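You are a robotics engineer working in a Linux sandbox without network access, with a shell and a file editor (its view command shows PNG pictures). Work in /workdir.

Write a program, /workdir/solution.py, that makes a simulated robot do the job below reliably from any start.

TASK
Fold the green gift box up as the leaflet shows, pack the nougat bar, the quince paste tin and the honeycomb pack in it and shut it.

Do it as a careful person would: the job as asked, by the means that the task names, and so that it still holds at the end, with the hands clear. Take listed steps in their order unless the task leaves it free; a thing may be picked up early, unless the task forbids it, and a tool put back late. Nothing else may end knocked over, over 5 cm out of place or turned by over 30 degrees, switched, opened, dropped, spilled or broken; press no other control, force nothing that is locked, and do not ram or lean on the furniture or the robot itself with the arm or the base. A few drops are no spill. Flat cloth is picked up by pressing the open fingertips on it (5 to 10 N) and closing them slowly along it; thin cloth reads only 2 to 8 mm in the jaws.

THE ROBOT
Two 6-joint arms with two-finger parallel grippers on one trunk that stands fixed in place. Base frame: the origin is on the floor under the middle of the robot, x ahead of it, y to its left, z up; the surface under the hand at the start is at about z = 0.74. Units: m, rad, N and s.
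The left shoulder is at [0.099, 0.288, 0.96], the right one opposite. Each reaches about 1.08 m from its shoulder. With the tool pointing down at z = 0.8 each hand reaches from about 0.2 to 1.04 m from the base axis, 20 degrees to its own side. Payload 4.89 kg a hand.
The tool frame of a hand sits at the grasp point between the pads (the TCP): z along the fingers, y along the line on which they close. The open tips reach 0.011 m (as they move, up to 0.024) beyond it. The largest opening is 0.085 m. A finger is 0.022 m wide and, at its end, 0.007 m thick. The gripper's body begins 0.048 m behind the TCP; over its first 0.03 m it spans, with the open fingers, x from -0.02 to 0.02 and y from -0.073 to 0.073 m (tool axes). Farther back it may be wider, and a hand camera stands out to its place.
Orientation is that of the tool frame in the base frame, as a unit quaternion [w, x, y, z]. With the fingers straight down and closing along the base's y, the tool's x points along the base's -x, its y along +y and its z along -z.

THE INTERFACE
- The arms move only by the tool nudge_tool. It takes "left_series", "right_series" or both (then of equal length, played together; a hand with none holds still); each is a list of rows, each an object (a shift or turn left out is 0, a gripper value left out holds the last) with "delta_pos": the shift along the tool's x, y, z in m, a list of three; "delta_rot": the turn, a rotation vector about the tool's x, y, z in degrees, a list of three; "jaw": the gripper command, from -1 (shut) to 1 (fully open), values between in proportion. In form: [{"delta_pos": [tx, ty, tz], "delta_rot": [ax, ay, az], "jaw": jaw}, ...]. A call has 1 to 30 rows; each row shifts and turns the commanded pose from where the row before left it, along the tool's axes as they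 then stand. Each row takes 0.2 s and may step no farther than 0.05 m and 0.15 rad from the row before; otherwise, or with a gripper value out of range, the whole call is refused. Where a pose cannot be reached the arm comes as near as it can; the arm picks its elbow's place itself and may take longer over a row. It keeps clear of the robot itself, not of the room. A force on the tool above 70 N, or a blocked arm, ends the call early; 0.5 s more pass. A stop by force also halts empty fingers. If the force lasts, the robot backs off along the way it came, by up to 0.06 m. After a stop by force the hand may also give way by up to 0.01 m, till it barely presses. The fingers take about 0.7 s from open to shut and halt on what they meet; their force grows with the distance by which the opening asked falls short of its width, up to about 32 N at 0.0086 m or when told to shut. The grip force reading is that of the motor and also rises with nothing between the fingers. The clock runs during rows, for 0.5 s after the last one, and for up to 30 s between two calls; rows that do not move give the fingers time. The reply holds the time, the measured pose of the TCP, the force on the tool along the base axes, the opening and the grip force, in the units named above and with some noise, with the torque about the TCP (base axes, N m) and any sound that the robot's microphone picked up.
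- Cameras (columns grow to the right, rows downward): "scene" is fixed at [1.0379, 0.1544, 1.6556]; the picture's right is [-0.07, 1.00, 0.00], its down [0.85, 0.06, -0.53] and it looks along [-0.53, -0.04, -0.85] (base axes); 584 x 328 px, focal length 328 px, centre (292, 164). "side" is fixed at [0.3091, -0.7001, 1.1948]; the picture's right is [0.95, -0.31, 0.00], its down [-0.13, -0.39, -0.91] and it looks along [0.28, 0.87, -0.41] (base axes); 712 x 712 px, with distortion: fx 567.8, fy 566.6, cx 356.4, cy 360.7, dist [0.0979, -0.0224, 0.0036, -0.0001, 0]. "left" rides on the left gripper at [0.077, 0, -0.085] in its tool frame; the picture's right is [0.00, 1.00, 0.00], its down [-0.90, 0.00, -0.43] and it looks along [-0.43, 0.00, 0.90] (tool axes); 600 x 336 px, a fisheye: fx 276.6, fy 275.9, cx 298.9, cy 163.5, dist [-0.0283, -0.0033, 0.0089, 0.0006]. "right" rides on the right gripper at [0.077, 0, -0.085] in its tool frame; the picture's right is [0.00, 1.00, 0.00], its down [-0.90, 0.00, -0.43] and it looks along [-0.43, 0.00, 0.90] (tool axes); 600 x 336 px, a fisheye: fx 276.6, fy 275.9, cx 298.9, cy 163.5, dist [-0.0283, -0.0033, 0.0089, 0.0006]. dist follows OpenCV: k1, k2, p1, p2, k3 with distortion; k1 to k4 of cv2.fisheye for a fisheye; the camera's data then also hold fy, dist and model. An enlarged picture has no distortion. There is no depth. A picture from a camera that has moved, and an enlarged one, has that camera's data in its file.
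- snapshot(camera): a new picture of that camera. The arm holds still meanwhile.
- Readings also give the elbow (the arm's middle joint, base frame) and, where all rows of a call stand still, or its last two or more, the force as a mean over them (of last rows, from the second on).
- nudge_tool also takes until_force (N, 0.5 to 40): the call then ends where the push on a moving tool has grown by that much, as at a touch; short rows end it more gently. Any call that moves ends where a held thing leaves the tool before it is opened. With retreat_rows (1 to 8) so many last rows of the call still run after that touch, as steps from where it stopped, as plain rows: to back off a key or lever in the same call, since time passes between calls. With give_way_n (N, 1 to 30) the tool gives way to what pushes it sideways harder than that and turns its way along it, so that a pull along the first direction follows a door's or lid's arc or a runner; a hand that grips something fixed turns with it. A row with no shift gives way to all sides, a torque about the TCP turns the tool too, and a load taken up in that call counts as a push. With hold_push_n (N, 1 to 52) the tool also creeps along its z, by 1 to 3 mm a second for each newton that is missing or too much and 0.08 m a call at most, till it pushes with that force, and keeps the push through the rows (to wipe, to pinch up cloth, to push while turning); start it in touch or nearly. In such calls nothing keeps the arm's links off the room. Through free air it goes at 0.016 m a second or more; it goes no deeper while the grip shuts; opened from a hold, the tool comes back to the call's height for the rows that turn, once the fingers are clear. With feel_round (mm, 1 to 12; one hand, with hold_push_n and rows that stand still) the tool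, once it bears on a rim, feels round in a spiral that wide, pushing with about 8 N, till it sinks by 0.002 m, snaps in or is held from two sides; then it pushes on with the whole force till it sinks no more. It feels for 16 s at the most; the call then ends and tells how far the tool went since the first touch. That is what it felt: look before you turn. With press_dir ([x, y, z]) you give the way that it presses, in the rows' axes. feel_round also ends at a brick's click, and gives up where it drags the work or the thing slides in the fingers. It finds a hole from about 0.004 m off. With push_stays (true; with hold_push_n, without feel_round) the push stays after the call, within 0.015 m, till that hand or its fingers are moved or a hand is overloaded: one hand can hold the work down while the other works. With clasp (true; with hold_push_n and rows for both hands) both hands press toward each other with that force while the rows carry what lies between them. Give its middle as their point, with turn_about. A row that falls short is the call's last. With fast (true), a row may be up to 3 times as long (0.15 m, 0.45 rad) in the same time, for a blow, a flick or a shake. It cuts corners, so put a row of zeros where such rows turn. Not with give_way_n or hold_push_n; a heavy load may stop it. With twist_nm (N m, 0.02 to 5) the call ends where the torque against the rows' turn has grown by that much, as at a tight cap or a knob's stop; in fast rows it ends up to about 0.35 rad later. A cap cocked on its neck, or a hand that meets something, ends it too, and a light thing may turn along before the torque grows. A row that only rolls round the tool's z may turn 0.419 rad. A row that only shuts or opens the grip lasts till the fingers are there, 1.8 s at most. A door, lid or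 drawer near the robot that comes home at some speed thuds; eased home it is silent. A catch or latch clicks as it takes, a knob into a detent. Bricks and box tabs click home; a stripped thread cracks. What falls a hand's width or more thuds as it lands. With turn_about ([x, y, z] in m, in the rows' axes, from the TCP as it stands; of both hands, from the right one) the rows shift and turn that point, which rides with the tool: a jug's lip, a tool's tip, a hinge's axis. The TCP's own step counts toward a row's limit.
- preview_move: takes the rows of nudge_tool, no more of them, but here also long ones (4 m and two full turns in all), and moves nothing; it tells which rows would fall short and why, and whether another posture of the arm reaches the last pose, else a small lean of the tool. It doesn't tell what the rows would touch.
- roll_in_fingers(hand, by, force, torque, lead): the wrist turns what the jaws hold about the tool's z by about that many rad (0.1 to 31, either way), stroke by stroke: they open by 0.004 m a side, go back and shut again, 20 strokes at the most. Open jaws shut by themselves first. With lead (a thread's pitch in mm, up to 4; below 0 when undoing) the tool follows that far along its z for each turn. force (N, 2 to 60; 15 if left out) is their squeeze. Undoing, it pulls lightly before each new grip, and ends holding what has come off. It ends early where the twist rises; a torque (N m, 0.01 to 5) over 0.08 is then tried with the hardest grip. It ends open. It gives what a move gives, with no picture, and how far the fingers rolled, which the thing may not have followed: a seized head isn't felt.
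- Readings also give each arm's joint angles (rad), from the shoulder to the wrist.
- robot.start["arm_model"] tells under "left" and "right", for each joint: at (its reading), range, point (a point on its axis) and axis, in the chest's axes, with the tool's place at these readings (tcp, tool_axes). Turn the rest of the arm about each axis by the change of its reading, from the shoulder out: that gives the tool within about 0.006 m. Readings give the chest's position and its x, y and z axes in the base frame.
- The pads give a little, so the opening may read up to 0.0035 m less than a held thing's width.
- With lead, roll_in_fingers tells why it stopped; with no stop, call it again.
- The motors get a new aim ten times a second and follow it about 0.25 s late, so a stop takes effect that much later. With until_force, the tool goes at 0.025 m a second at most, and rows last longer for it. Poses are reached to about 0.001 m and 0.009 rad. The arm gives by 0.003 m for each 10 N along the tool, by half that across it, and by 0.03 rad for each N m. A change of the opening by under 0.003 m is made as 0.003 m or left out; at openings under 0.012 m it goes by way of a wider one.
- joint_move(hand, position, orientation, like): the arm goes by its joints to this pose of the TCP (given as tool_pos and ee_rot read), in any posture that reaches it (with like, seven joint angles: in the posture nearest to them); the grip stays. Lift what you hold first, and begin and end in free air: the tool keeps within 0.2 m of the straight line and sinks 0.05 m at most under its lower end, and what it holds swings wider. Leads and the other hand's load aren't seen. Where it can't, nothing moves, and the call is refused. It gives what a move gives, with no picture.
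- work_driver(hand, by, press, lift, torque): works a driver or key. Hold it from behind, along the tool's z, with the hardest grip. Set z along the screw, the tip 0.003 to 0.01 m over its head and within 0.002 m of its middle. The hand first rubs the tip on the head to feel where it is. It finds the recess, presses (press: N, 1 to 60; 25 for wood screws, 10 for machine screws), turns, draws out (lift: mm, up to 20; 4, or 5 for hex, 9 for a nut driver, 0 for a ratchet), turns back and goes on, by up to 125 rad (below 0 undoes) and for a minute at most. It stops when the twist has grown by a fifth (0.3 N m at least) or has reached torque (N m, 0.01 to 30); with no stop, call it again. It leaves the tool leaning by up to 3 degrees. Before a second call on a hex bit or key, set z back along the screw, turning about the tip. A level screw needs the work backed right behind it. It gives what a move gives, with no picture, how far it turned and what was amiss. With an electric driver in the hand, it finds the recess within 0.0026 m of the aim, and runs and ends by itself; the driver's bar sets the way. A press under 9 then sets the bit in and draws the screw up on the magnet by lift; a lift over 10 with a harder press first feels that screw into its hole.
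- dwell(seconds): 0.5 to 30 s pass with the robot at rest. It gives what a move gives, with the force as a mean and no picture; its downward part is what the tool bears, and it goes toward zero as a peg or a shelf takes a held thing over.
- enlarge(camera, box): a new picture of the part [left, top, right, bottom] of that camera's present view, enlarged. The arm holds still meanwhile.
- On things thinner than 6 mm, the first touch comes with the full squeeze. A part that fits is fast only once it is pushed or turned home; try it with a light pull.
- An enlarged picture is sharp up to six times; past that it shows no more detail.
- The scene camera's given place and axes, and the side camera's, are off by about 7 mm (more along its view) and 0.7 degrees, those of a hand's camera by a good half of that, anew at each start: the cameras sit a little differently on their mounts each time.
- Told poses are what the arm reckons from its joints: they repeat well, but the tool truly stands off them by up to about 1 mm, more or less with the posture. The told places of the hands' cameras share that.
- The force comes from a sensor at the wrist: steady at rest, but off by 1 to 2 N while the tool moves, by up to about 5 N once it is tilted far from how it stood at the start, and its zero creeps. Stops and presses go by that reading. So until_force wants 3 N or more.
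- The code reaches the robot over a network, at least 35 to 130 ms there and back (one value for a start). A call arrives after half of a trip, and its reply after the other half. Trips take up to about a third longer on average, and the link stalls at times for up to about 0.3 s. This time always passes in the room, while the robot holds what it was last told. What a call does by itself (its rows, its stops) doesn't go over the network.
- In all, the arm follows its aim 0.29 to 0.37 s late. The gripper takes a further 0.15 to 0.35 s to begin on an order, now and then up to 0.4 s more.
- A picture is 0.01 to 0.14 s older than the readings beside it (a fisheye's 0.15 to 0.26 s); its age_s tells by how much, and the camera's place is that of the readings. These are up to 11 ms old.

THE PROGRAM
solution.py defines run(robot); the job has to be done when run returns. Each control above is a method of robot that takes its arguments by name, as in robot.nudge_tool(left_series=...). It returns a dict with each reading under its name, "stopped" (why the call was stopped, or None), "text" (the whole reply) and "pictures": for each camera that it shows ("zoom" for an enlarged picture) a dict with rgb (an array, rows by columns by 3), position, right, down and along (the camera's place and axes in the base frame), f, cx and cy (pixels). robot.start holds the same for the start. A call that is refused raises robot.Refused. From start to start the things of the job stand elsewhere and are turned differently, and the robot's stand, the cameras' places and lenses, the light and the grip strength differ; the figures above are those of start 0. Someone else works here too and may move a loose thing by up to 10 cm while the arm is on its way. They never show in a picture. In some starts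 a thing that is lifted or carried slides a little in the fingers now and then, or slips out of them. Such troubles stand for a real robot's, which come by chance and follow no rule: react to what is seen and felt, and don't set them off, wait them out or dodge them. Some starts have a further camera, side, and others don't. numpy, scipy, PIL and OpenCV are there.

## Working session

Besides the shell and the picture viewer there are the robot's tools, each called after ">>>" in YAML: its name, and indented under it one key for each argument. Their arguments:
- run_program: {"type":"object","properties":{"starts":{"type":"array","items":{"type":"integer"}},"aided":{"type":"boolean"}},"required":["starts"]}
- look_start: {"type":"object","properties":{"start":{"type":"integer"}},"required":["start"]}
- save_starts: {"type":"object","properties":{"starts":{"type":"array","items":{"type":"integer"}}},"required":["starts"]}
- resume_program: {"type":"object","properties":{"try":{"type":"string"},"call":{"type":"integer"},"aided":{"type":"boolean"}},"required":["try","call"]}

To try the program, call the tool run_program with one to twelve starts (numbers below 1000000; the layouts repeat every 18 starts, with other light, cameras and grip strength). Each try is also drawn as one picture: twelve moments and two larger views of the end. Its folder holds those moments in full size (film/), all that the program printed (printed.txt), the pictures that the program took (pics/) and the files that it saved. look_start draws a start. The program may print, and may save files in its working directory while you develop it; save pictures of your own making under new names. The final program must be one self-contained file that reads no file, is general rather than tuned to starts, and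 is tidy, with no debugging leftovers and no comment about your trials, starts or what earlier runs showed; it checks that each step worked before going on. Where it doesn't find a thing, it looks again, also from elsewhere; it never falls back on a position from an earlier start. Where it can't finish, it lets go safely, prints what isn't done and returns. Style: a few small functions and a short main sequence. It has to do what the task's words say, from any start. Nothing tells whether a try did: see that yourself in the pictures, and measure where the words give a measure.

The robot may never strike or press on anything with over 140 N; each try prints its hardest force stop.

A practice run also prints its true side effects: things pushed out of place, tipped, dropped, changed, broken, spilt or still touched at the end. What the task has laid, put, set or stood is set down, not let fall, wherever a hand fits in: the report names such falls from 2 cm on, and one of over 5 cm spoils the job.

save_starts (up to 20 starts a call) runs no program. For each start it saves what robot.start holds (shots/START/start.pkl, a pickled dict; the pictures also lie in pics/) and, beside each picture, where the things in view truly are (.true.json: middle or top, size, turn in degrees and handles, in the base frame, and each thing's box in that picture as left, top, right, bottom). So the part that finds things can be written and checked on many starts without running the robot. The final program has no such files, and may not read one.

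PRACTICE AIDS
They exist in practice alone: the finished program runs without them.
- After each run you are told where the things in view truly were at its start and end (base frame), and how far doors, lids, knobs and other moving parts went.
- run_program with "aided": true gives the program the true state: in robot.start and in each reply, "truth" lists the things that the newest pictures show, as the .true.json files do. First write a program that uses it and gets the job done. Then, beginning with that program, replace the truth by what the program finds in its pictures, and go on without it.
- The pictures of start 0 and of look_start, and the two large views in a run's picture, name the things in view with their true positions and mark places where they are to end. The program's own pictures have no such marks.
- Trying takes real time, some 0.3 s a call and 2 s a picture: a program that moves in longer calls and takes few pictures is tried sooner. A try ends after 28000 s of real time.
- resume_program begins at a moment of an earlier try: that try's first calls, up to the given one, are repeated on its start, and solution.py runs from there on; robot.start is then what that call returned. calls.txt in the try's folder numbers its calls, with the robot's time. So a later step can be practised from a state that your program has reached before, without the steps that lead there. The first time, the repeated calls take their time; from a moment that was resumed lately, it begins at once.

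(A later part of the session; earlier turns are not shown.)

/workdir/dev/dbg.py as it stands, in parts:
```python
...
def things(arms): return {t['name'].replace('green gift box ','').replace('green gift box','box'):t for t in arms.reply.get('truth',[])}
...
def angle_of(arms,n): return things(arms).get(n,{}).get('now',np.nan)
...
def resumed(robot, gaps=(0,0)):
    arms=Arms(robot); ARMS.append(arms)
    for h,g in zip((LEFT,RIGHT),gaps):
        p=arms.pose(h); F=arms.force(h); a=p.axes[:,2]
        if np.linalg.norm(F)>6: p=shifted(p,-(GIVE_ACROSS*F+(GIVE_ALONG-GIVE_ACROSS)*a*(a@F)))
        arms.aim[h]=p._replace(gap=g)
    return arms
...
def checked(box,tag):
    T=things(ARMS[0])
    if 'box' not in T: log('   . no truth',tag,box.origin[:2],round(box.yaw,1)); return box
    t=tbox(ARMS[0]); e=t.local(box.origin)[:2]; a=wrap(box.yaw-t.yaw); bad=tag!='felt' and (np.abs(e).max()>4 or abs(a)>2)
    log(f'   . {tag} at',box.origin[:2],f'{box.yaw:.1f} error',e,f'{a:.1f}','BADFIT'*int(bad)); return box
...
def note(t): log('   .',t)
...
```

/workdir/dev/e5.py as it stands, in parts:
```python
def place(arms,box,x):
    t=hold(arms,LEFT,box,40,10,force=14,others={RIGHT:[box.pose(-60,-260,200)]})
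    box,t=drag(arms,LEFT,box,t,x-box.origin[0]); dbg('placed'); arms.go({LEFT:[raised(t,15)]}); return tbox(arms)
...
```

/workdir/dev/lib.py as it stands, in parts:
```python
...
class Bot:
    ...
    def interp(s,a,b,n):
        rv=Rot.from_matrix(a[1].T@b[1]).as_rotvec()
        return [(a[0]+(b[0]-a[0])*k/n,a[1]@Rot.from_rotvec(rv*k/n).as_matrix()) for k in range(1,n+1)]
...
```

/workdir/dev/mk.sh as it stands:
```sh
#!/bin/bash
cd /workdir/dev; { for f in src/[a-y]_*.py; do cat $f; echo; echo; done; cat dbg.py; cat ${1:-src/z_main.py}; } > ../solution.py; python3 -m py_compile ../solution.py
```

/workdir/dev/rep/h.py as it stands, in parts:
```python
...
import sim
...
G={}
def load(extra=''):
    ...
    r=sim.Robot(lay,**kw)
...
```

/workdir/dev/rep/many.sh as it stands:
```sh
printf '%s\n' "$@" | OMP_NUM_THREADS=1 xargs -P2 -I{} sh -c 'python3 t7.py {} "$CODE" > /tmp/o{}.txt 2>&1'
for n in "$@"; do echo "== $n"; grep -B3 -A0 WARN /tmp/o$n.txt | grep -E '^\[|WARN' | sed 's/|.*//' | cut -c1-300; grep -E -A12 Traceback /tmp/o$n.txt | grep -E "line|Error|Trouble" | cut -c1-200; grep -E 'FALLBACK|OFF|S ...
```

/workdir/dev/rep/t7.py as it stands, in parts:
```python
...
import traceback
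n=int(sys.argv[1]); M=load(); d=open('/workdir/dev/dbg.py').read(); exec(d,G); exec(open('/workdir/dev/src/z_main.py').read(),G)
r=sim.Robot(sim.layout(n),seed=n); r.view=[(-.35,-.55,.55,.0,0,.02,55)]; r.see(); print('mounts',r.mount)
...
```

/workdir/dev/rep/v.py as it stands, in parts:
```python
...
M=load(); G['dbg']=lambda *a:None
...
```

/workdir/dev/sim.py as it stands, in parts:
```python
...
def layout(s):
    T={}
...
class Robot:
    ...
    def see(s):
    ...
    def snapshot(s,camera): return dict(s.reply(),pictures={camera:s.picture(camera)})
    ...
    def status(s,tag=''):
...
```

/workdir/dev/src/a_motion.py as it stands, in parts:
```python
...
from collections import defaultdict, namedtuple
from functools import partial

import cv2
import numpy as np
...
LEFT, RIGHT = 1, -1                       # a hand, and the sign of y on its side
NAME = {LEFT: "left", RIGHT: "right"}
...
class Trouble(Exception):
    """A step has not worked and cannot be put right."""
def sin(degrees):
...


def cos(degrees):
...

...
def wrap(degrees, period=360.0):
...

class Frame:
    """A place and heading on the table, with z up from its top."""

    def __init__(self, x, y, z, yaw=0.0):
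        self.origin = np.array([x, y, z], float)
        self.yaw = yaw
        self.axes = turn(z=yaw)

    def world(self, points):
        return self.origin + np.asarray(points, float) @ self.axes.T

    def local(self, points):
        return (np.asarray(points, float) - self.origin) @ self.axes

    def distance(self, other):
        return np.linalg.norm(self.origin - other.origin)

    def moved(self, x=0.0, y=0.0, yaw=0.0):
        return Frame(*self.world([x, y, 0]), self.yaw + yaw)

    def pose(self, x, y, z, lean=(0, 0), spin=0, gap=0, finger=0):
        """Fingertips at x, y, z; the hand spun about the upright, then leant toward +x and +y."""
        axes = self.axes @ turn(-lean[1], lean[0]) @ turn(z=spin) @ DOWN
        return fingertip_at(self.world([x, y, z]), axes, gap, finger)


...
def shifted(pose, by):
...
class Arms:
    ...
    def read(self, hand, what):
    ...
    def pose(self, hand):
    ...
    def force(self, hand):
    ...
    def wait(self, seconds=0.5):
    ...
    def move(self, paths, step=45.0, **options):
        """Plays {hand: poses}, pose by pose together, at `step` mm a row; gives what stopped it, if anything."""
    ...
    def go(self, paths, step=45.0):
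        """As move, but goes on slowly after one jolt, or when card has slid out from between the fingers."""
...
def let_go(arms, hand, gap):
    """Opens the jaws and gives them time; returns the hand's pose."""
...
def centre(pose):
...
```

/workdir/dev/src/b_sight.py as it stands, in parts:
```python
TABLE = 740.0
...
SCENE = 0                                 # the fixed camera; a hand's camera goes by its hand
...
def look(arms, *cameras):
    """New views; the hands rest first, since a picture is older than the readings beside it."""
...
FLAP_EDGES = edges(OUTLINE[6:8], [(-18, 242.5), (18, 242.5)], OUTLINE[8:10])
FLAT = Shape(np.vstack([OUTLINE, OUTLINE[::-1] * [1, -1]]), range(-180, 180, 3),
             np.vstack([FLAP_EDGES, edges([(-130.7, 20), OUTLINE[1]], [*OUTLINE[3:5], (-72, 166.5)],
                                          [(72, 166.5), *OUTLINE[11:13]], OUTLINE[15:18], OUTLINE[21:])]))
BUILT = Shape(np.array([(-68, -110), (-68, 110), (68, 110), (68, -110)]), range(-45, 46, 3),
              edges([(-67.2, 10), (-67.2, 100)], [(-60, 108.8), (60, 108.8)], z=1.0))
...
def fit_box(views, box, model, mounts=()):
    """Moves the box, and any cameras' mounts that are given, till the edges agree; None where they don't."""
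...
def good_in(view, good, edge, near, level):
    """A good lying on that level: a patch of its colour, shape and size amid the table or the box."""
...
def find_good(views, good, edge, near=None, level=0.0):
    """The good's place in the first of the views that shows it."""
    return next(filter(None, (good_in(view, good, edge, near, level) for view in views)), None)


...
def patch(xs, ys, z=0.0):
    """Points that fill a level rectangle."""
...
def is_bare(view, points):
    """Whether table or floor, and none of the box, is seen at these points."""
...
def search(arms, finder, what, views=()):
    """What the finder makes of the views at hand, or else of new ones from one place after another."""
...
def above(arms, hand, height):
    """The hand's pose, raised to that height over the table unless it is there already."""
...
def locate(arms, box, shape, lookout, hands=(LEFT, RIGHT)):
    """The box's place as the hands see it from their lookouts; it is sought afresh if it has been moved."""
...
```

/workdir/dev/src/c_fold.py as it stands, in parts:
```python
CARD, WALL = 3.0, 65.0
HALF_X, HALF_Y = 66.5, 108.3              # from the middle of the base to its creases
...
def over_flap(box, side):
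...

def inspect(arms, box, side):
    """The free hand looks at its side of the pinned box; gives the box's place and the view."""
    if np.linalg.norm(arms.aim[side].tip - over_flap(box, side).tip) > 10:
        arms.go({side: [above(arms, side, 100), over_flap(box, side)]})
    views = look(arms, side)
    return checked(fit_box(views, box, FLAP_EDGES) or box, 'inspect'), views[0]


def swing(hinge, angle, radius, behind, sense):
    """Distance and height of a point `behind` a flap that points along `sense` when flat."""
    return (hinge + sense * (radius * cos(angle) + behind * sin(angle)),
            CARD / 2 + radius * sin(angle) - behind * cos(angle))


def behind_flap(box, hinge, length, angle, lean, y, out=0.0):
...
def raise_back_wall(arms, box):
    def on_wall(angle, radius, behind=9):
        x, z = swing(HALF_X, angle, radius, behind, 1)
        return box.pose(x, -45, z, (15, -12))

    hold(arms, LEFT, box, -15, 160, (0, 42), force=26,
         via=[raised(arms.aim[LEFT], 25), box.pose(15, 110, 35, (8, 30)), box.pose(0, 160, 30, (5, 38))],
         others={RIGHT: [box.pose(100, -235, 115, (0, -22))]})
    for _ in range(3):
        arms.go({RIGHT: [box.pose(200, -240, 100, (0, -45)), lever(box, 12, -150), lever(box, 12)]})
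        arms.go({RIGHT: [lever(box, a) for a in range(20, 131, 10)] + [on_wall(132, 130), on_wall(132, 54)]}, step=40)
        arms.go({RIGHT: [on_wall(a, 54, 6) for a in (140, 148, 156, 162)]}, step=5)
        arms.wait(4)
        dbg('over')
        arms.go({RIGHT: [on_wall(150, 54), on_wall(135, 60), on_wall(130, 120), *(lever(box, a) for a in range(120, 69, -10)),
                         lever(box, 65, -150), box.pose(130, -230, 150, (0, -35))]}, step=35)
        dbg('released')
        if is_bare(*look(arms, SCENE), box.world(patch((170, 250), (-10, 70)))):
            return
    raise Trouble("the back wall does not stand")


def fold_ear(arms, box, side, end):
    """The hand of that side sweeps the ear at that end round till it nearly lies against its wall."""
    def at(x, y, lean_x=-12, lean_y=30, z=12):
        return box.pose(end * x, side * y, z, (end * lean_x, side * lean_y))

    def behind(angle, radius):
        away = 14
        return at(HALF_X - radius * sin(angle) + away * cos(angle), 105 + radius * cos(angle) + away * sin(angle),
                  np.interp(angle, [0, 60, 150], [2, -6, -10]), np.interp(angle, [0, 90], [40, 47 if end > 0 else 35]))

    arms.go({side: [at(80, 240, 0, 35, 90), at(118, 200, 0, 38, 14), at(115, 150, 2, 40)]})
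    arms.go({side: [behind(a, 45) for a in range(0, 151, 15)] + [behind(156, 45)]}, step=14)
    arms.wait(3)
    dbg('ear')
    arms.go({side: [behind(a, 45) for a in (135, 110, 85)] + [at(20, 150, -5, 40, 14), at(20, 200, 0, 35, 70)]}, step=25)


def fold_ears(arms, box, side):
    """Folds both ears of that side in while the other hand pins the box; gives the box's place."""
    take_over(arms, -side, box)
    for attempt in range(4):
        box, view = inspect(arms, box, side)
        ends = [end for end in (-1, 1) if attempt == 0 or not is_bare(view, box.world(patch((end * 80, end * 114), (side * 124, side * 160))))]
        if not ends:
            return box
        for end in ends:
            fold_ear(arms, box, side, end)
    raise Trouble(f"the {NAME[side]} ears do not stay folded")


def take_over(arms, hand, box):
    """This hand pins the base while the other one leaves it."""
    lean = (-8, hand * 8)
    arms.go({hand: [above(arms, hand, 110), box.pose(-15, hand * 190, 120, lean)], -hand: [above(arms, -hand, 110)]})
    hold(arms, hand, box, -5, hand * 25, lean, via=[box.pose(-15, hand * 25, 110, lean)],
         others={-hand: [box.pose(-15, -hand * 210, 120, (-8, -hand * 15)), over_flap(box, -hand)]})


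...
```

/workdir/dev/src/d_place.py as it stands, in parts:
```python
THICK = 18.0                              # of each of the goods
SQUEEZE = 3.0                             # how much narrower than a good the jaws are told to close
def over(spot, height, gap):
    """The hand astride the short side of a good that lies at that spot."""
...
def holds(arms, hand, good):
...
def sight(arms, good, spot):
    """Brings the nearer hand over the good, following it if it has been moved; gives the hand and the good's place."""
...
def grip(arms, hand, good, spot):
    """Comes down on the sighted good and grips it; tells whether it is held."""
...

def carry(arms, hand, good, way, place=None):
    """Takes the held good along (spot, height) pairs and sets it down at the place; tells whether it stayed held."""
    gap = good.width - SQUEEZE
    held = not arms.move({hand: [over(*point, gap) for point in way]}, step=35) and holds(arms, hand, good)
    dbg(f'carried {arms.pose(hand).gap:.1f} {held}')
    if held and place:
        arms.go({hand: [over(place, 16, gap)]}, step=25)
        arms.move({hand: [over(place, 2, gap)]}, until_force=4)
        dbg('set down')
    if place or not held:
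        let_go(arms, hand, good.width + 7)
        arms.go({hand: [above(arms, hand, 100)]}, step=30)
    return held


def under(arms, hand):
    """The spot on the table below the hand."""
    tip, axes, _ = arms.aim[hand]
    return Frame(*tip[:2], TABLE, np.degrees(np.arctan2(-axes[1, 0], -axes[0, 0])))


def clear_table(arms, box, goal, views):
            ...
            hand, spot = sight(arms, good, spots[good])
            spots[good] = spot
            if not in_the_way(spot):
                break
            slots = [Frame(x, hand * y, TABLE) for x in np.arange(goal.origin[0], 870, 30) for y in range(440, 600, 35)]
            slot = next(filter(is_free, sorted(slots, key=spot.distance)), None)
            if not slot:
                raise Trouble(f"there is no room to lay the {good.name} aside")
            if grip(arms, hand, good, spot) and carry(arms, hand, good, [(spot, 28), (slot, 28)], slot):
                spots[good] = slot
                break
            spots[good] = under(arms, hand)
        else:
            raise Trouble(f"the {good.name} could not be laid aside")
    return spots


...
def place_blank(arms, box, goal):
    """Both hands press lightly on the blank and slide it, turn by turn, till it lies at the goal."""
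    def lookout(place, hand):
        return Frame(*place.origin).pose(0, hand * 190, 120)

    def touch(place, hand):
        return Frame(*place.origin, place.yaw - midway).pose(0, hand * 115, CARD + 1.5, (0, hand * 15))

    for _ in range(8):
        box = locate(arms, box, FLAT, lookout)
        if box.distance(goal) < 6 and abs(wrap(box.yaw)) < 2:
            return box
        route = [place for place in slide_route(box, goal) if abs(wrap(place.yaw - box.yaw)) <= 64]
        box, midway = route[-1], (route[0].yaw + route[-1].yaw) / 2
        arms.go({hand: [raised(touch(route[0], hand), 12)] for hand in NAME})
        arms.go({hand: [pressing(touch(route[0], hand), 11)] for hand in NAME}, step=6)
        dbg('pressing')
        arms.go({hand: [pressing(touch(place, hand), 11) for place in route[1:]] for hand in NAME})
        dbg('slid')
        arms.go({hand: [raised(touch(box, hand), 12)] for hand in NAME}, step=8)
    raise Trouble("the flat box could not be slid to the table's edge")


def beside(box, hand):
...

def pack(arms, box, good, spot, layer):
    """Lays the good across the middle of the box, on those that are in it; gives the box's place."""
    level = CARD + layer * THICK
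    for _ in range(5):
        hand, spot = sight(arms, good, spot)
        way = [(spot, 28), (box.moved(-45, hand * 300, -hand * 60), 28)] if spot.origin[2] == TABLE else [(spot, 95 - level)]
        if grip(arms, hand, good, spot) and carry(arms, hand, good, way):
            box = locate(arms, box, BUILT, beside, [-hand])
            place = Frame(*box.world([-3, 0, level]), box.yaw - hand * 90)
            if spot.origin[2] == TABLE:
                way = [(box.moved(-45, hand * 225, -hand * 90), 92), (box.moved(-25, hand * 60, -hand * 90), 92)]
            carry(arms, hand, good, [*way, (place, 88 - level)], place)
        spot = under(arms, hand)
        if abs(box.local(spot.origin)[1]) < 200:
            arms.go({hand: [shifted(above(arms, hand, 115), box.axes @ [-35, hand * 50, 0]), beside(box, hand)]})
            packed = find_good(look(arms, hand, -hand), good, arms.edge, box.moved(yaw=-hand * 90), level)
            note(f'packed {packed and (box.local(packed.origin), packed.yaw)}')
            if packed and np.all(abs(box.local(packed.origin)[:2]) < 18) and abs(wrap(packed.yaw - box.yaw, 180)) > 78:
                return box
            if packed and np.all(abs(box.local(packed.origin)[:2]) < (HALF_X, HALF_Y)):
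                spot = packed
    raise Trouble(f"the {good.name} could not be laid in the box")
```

```bash
cd /workdir/dev/rep; cat > t8.py <<'E'
from h import *
import traceback
n=int(sys.argv[1]); M=load(); exec(open('/workdir/dev/dbg.py').read(),G); exec(open('/workdir/dev/src/z_main.py').read(),G)
src=open('/workdir/dev/src/c_fold.py').read(); a=src.index('def fold_ear('); b=src.index('def fold_ears')
exec(src[a:b].replace(*eval(sys.argv[2])),G)
r=sim.Robot(sim.layout(n),seed=n); r.view=[(-.35,-.55,.55,.0,0,.02,55)]; r.see()
def dbg(tag,*a):
    if tag=='ear' or 'STOP' in tag: r.status(tag)
    if tag=='righted': sys.exit()
G['dbg']=dbg; G['note']=lambda *a:None; G['log']=lambda *a:None
G['run'](r)
E
for x in 115 112 109 106; do echo $x; done | OMP_NUM_THREADS=1 xargs -P2 -I{} sh -c 'python3 t8.py 0 "(\"at(118, 200, 0, 38, 14), at(115, 150, 2, 40)\",\"at({}, 200, 0, 38, 14), at({}, 150, 2, 40)\")" > /tmp/e{}.txt 2>&1'; for x in 115 112 109 106; do echo == $x; grep -E "^\[|Stopped|Error" /tmp/e$x.txt | cut -c1-170 | head -4; done
```

```text
== 115
[113s] ear | FW=82 BW=82 LFE=152 | box [0.5078, -0.0005, 0.7415] -0.8 0.0
[124s] ear | FW=81 BW=80 LFE=88 LBE=150 | box [0.5079, -0.0006, 0.7415] -0.8 0.0
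[142s] ear | FW=82 BW=78 LFE=86 LBE=86 RFE=153 | box [0.5076, -0.0005, 0.7415] -0.9 0.0
[153s] ear | FW=81 BW=80 LFE=85 LBE=85 RFE=88 RBE=150 | box [0.5076, -0.0005, 0.7415] -1.0 0.0
== 112
[113s] ear | FW=82 BW=82 LFE=152 | box [0.5078, -0.0006, 0.7415] -0.8 0.0
[124s] ear | FW=81 BW=80 LFE=88 LBE=150 | box [0.5078, -0.0006, 0.7415] -0.8 0.0
[142s] ear | FW=82 BW=78 LFE=86 LBE=86 RFE=153 | box [0.5075, -0.0007, 0.7415] -0.9 0.0
[153s] ear | FW=81 BW=80 LFE=85 LBE=85 RFE=88 RBE=150 | box [0.5076, -0.0009, 0.7415] -0.9 0.0
== 109
[113s] ear | FW=82 BW=82 LFE=152 | box [0.5078, -0.0004, 0.7415] -0.8 0.0
[124s] ear | FW=81 BW=80 LFE=88 LBE=150 | box [0.5079, -0.0004, 0.7415] -0.8 0.0
[142s] ear | FW=82 BW=78 LFE=86 LBE=86 RFE=153 | box [0.5077, -0.0009, 0.7415] -0.8 0.0
[153s] ear | FW=81 BW=82 LFE=85 LBE=85 RFE=89 RBE=147 | box [0.5091, -0.0002, 0.7415] 0.2 0.0
== 106
[113s] ear | FW=82 BW=83 LFE=152 | box [0.5078, -0.0005, 0.7415] -0.8 0.0
[123s] ear | FW=81 BW=80 LFE=88 LBE=150 | box [0.5079, -0.0007, 0.7415] -0.8 0.0
[141s] ear | FW=82 BW=78 LFE=86 LBE=86 RFE=153 | box [0.5077, -0.0005, 0.7415] -1.0 0.0
[151s] ear | FW=81 BW=80 LFE=85 LBE=85 RFE=88 RBE=150 | box [0.5077, -0.0004, 0.7415] -1.1 0.0
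```

```bash
cd /workdir; cat > dev/exp/ear1.py <<'E'
def run(robot):
    arms=resumed(robot); box=Frame(514.6,-2.9,740,-1.0); side,end=RIGHT,-1
    def at(x, y, lean_x=-12, lean_y=30, z=12):
        return box.pose(end * x, side * y, z, (end * lean_x, side * lean_y))
    def behind(angle, radius):
        away = 14
        return at(HALF_X - radius * sin(angle) + away * cos(angle), 105 + radius * cos(angle) + away * sin(angle),
                  np.interp(angle, [0, 60, 150], [2, -6, -10]), np.interp(angle, [0, 90], [40, 47 if end > 0 else 35]))
    def tell(t):
        T=things(arms); print(t, box.local(arms.pose(side).tip), 'RFE',angle_of(arms,'right front ear'),'FW',angle_of(arms,'front wall'),T.get('box',{}).get('centre'),arms.force(RIGHT))
    robot.snapshot(camera='right'); arms.wait(); tell('start')
    arms.go({side: [at(80, 240, 0, 35, 90), at(118, 200, 0, 38, 14), at(115, 150, 2, 40)]}); tell('approach')
    robot.snapshot(camera='right')
    for a in range(0,151,30):
        arms.go({side: [behind(b, 45) for b in (a-15,a) if b>=0]}, step=14); tell(a)
        if a in (0,30): robot.snapshot(camera='right')
E
sh dev/mk.sh exp/ear1.py
```

```text
(no output)
```

>>> resume_program:
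  try: "018_start2"
  call: 167
  aided: true

```text
start 2: the program ran to its end; ended at 266 s after 12 calls; force stops 0; side effects: gift box is still touched; picture: runs/019_start2/film.png
truly, at the start (base frame, m): green gift box middle [0.668, -0.049, 0.741], turned 153.0 degrees; nougat bar middle [0.569, -0.426, 0.749], turned 158.0 degrees; green gift box inside top [0.667, -0.052, 0.743], turned 153.0 degrees; quince paste tin middle [0.474, 0.272, 0.749], turned 16.0 degrees; honeycomb pack middle [0.668, 0.401, 0.749], turned -34.0 degrees; green gift box left lid wing middle [0.687, -0.28, 0.741], turned to 0.0 degrees (shut 90.0, open 0.0); green gift box lid middle [0.58, -0.224, 0.741], turned to 0.0 degrees (shut 90.0, open 0.0); green gift box left back ear middle [0.745, -0.197, 0.741], turned to 0.0 degrees (shut 90.0, open 0.0); green gift box tuck flap middle [0.537, -0.308, 0.741], turned to -0.0 degrees (shut 90.0, open 0.0); green gift box back wall middle [0.624, -0.137, 0.741], turned to -0.0 degrees (shut 90.0, open 0.0); green gift box left outer wall middle [0.794, -0.112, 0.741], turned to 0.0 degrees (shut 90.0, open 0.0); green gift box left wall top middle [0.826, -0.128, 0.741], turned to 0.0 degrees (shut 90.0, open 0.0); green gift box left inner wall middle [0.858, -0.144, 0.741], turned to 0.0 degrees (shut 90.0, open 0.0); green gift box right lid wing middle [0.471, -0.171, 0.741], turned to 0.0 degrees (shut 90.0, open 0.0); green gift box right front ear middle [0.592, 0.099, 0.741], turned to -0.0 degrees (shut 90.0, open 0.0); green gift box right back ear middle [0.504, -0.075, 0.741], turned to 0.0 degrees (shut 90.0, open 0.0)
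truly, at the end (base frame, m): green gift box middle [0.545, 0.033, 0.741], turned -62.0 degrees; nougat bar middle [0.559, -0.441, 0.749], turned -180.0 degrees; green gift box inside top [0.548, 0.035, 0.743], turned -62.0 degrees; quince paste tin middle [0.5, 0.44, 0.749], turned 0.0 degrees; honeycomb pack middle [0.679, 0.44, 0.749], turned 0.0 degrees; green gift box front wall middle [0.485, 0.002, 0.774], turned to 87.4 degrees (shut 90.0, open 0.0); green gift box right front ear middle [0.529, -0.121, 0.772], turned to -36.6 degrees (shut 90.0, open 0.0); green gift box left front ear middle [0.462, 0.11, 0.774], turned to 86.5 degrees (shut 90.0, open 0.0); green gift box back wall middle [0.608, 0.066, 0.774], turned to 81.8 degrees (shut 90.0, open 0.0); green gift box left back ear middle [0.532, 0.147, 0.777], turned to 86.5 degrees (shut 90.0, open 0.0); green gift box right outer wall middle [0.61, -0.092, 0.742], turned to 0.0 degrees (shut 90.0, open 0.0); green gift box left outer wall middle [0.48, 0.158, 0.742], turned to 0.0 degrees (shut 90.0, open 0.0); green gift box right wall top middle [0.627, -0.123, 0.742], turned to 0.0 degrees (shut 90.0, open 0.0); green gift box lid middle [0.62, 0.073, 0.87], turned to 0.3 degrees (shut 90.0, open 0.0); green gift box left wall top middle [0.463, 0.19, 0.742], turned to 0.6 degrees (shut 90.0, open 0.0); green gift box right inner wall middle [0.643, -0.155, 0.742], turned to 0.0 degrees (shut 90.0, open 0.0)
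truly, parts that move: green gift box left lid wing turns from 90 (shut) to 0 (open) degrees: 0 at the start, 0 to 0.2 on the way, 0.2 at the end; green gift box lid turns from 90 (shut) to 0 (open) degrees: 0 at the start, -1.1 to 1.6 on the way, 0.3 at the end; green gift box left back ear turns from 90 (shut) to 0 (open) degrees: 0 at the start, -48.4 to 152.1 on the way, 86.5 at the end; green gift box tuck flap turns from 90 (shut) to 0 (open) degrees: -0 at the start, -0 to -0 on the way, 0 at the end; green gift box back wall turns from 90 (shut) to 0 (open) degrees: -0 at the start, -0 to 153.7 on the way, 81.8 at the end; green gift box left outer wall turns from 90 (shut) to 0 (open) degrees: 0 at the start, 0 to 0.6 on the way, 0 at the end; green gift box left wall top turns from 90 (shut) to 0 (open) degrees: 0 at the start, 0 to 0.7 on the way, 0.6 at the end; green gift box left inner wall turns from 90 (shut) to 0 (open) degrees: 0 at the start, 0 to 0 on the way, 0 at the end
start [  -7.1 -214.8  120.5] RFE nan FW 87.3 [0.514, -0.003, 0.741] [-0.2 -0.7 -0.2]
approach [-118.  -151.9   11.5] RFE -46.4 FW 87.8 [0.516, -0.002, 0.741] [-6.5 -6.5 -1.1]
0 [ -83.8 -152.    11.9] RFE -53.8 FW 89.1 [0.53, 0.008, 0.741] [-9.  -8.8  0. ]
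30 [ -58.5 -152.4   11.6] RFE -53.2 FW 88.3 [0.537, 0.017, 0.741] [-8.  -9.4  0.6]
60 [ -36.6 -141.    12. ] RFE -65.7 FW 88.0 [0.544, 0.03, 0.741] [-6.7 -8.1 -0.2]
90 [ -21.1 -118.5   11.2] RFE -36.6 FW 87.4 [0.545, 0.033, 0.741] [-0.5 -0.6 -2.2]
120 [-20.5 -94.7  12.8] RFE -36.6 FW 87.4 [0.545, 0.033, 0.741] [-0.7 -0.5 -2.7]
150 [-32.4 -73.3  12.2] RFE -36.6 FW 87.4 [0.545, 0.033, 0.741] [-0.4 -0.4 -2. ]
```

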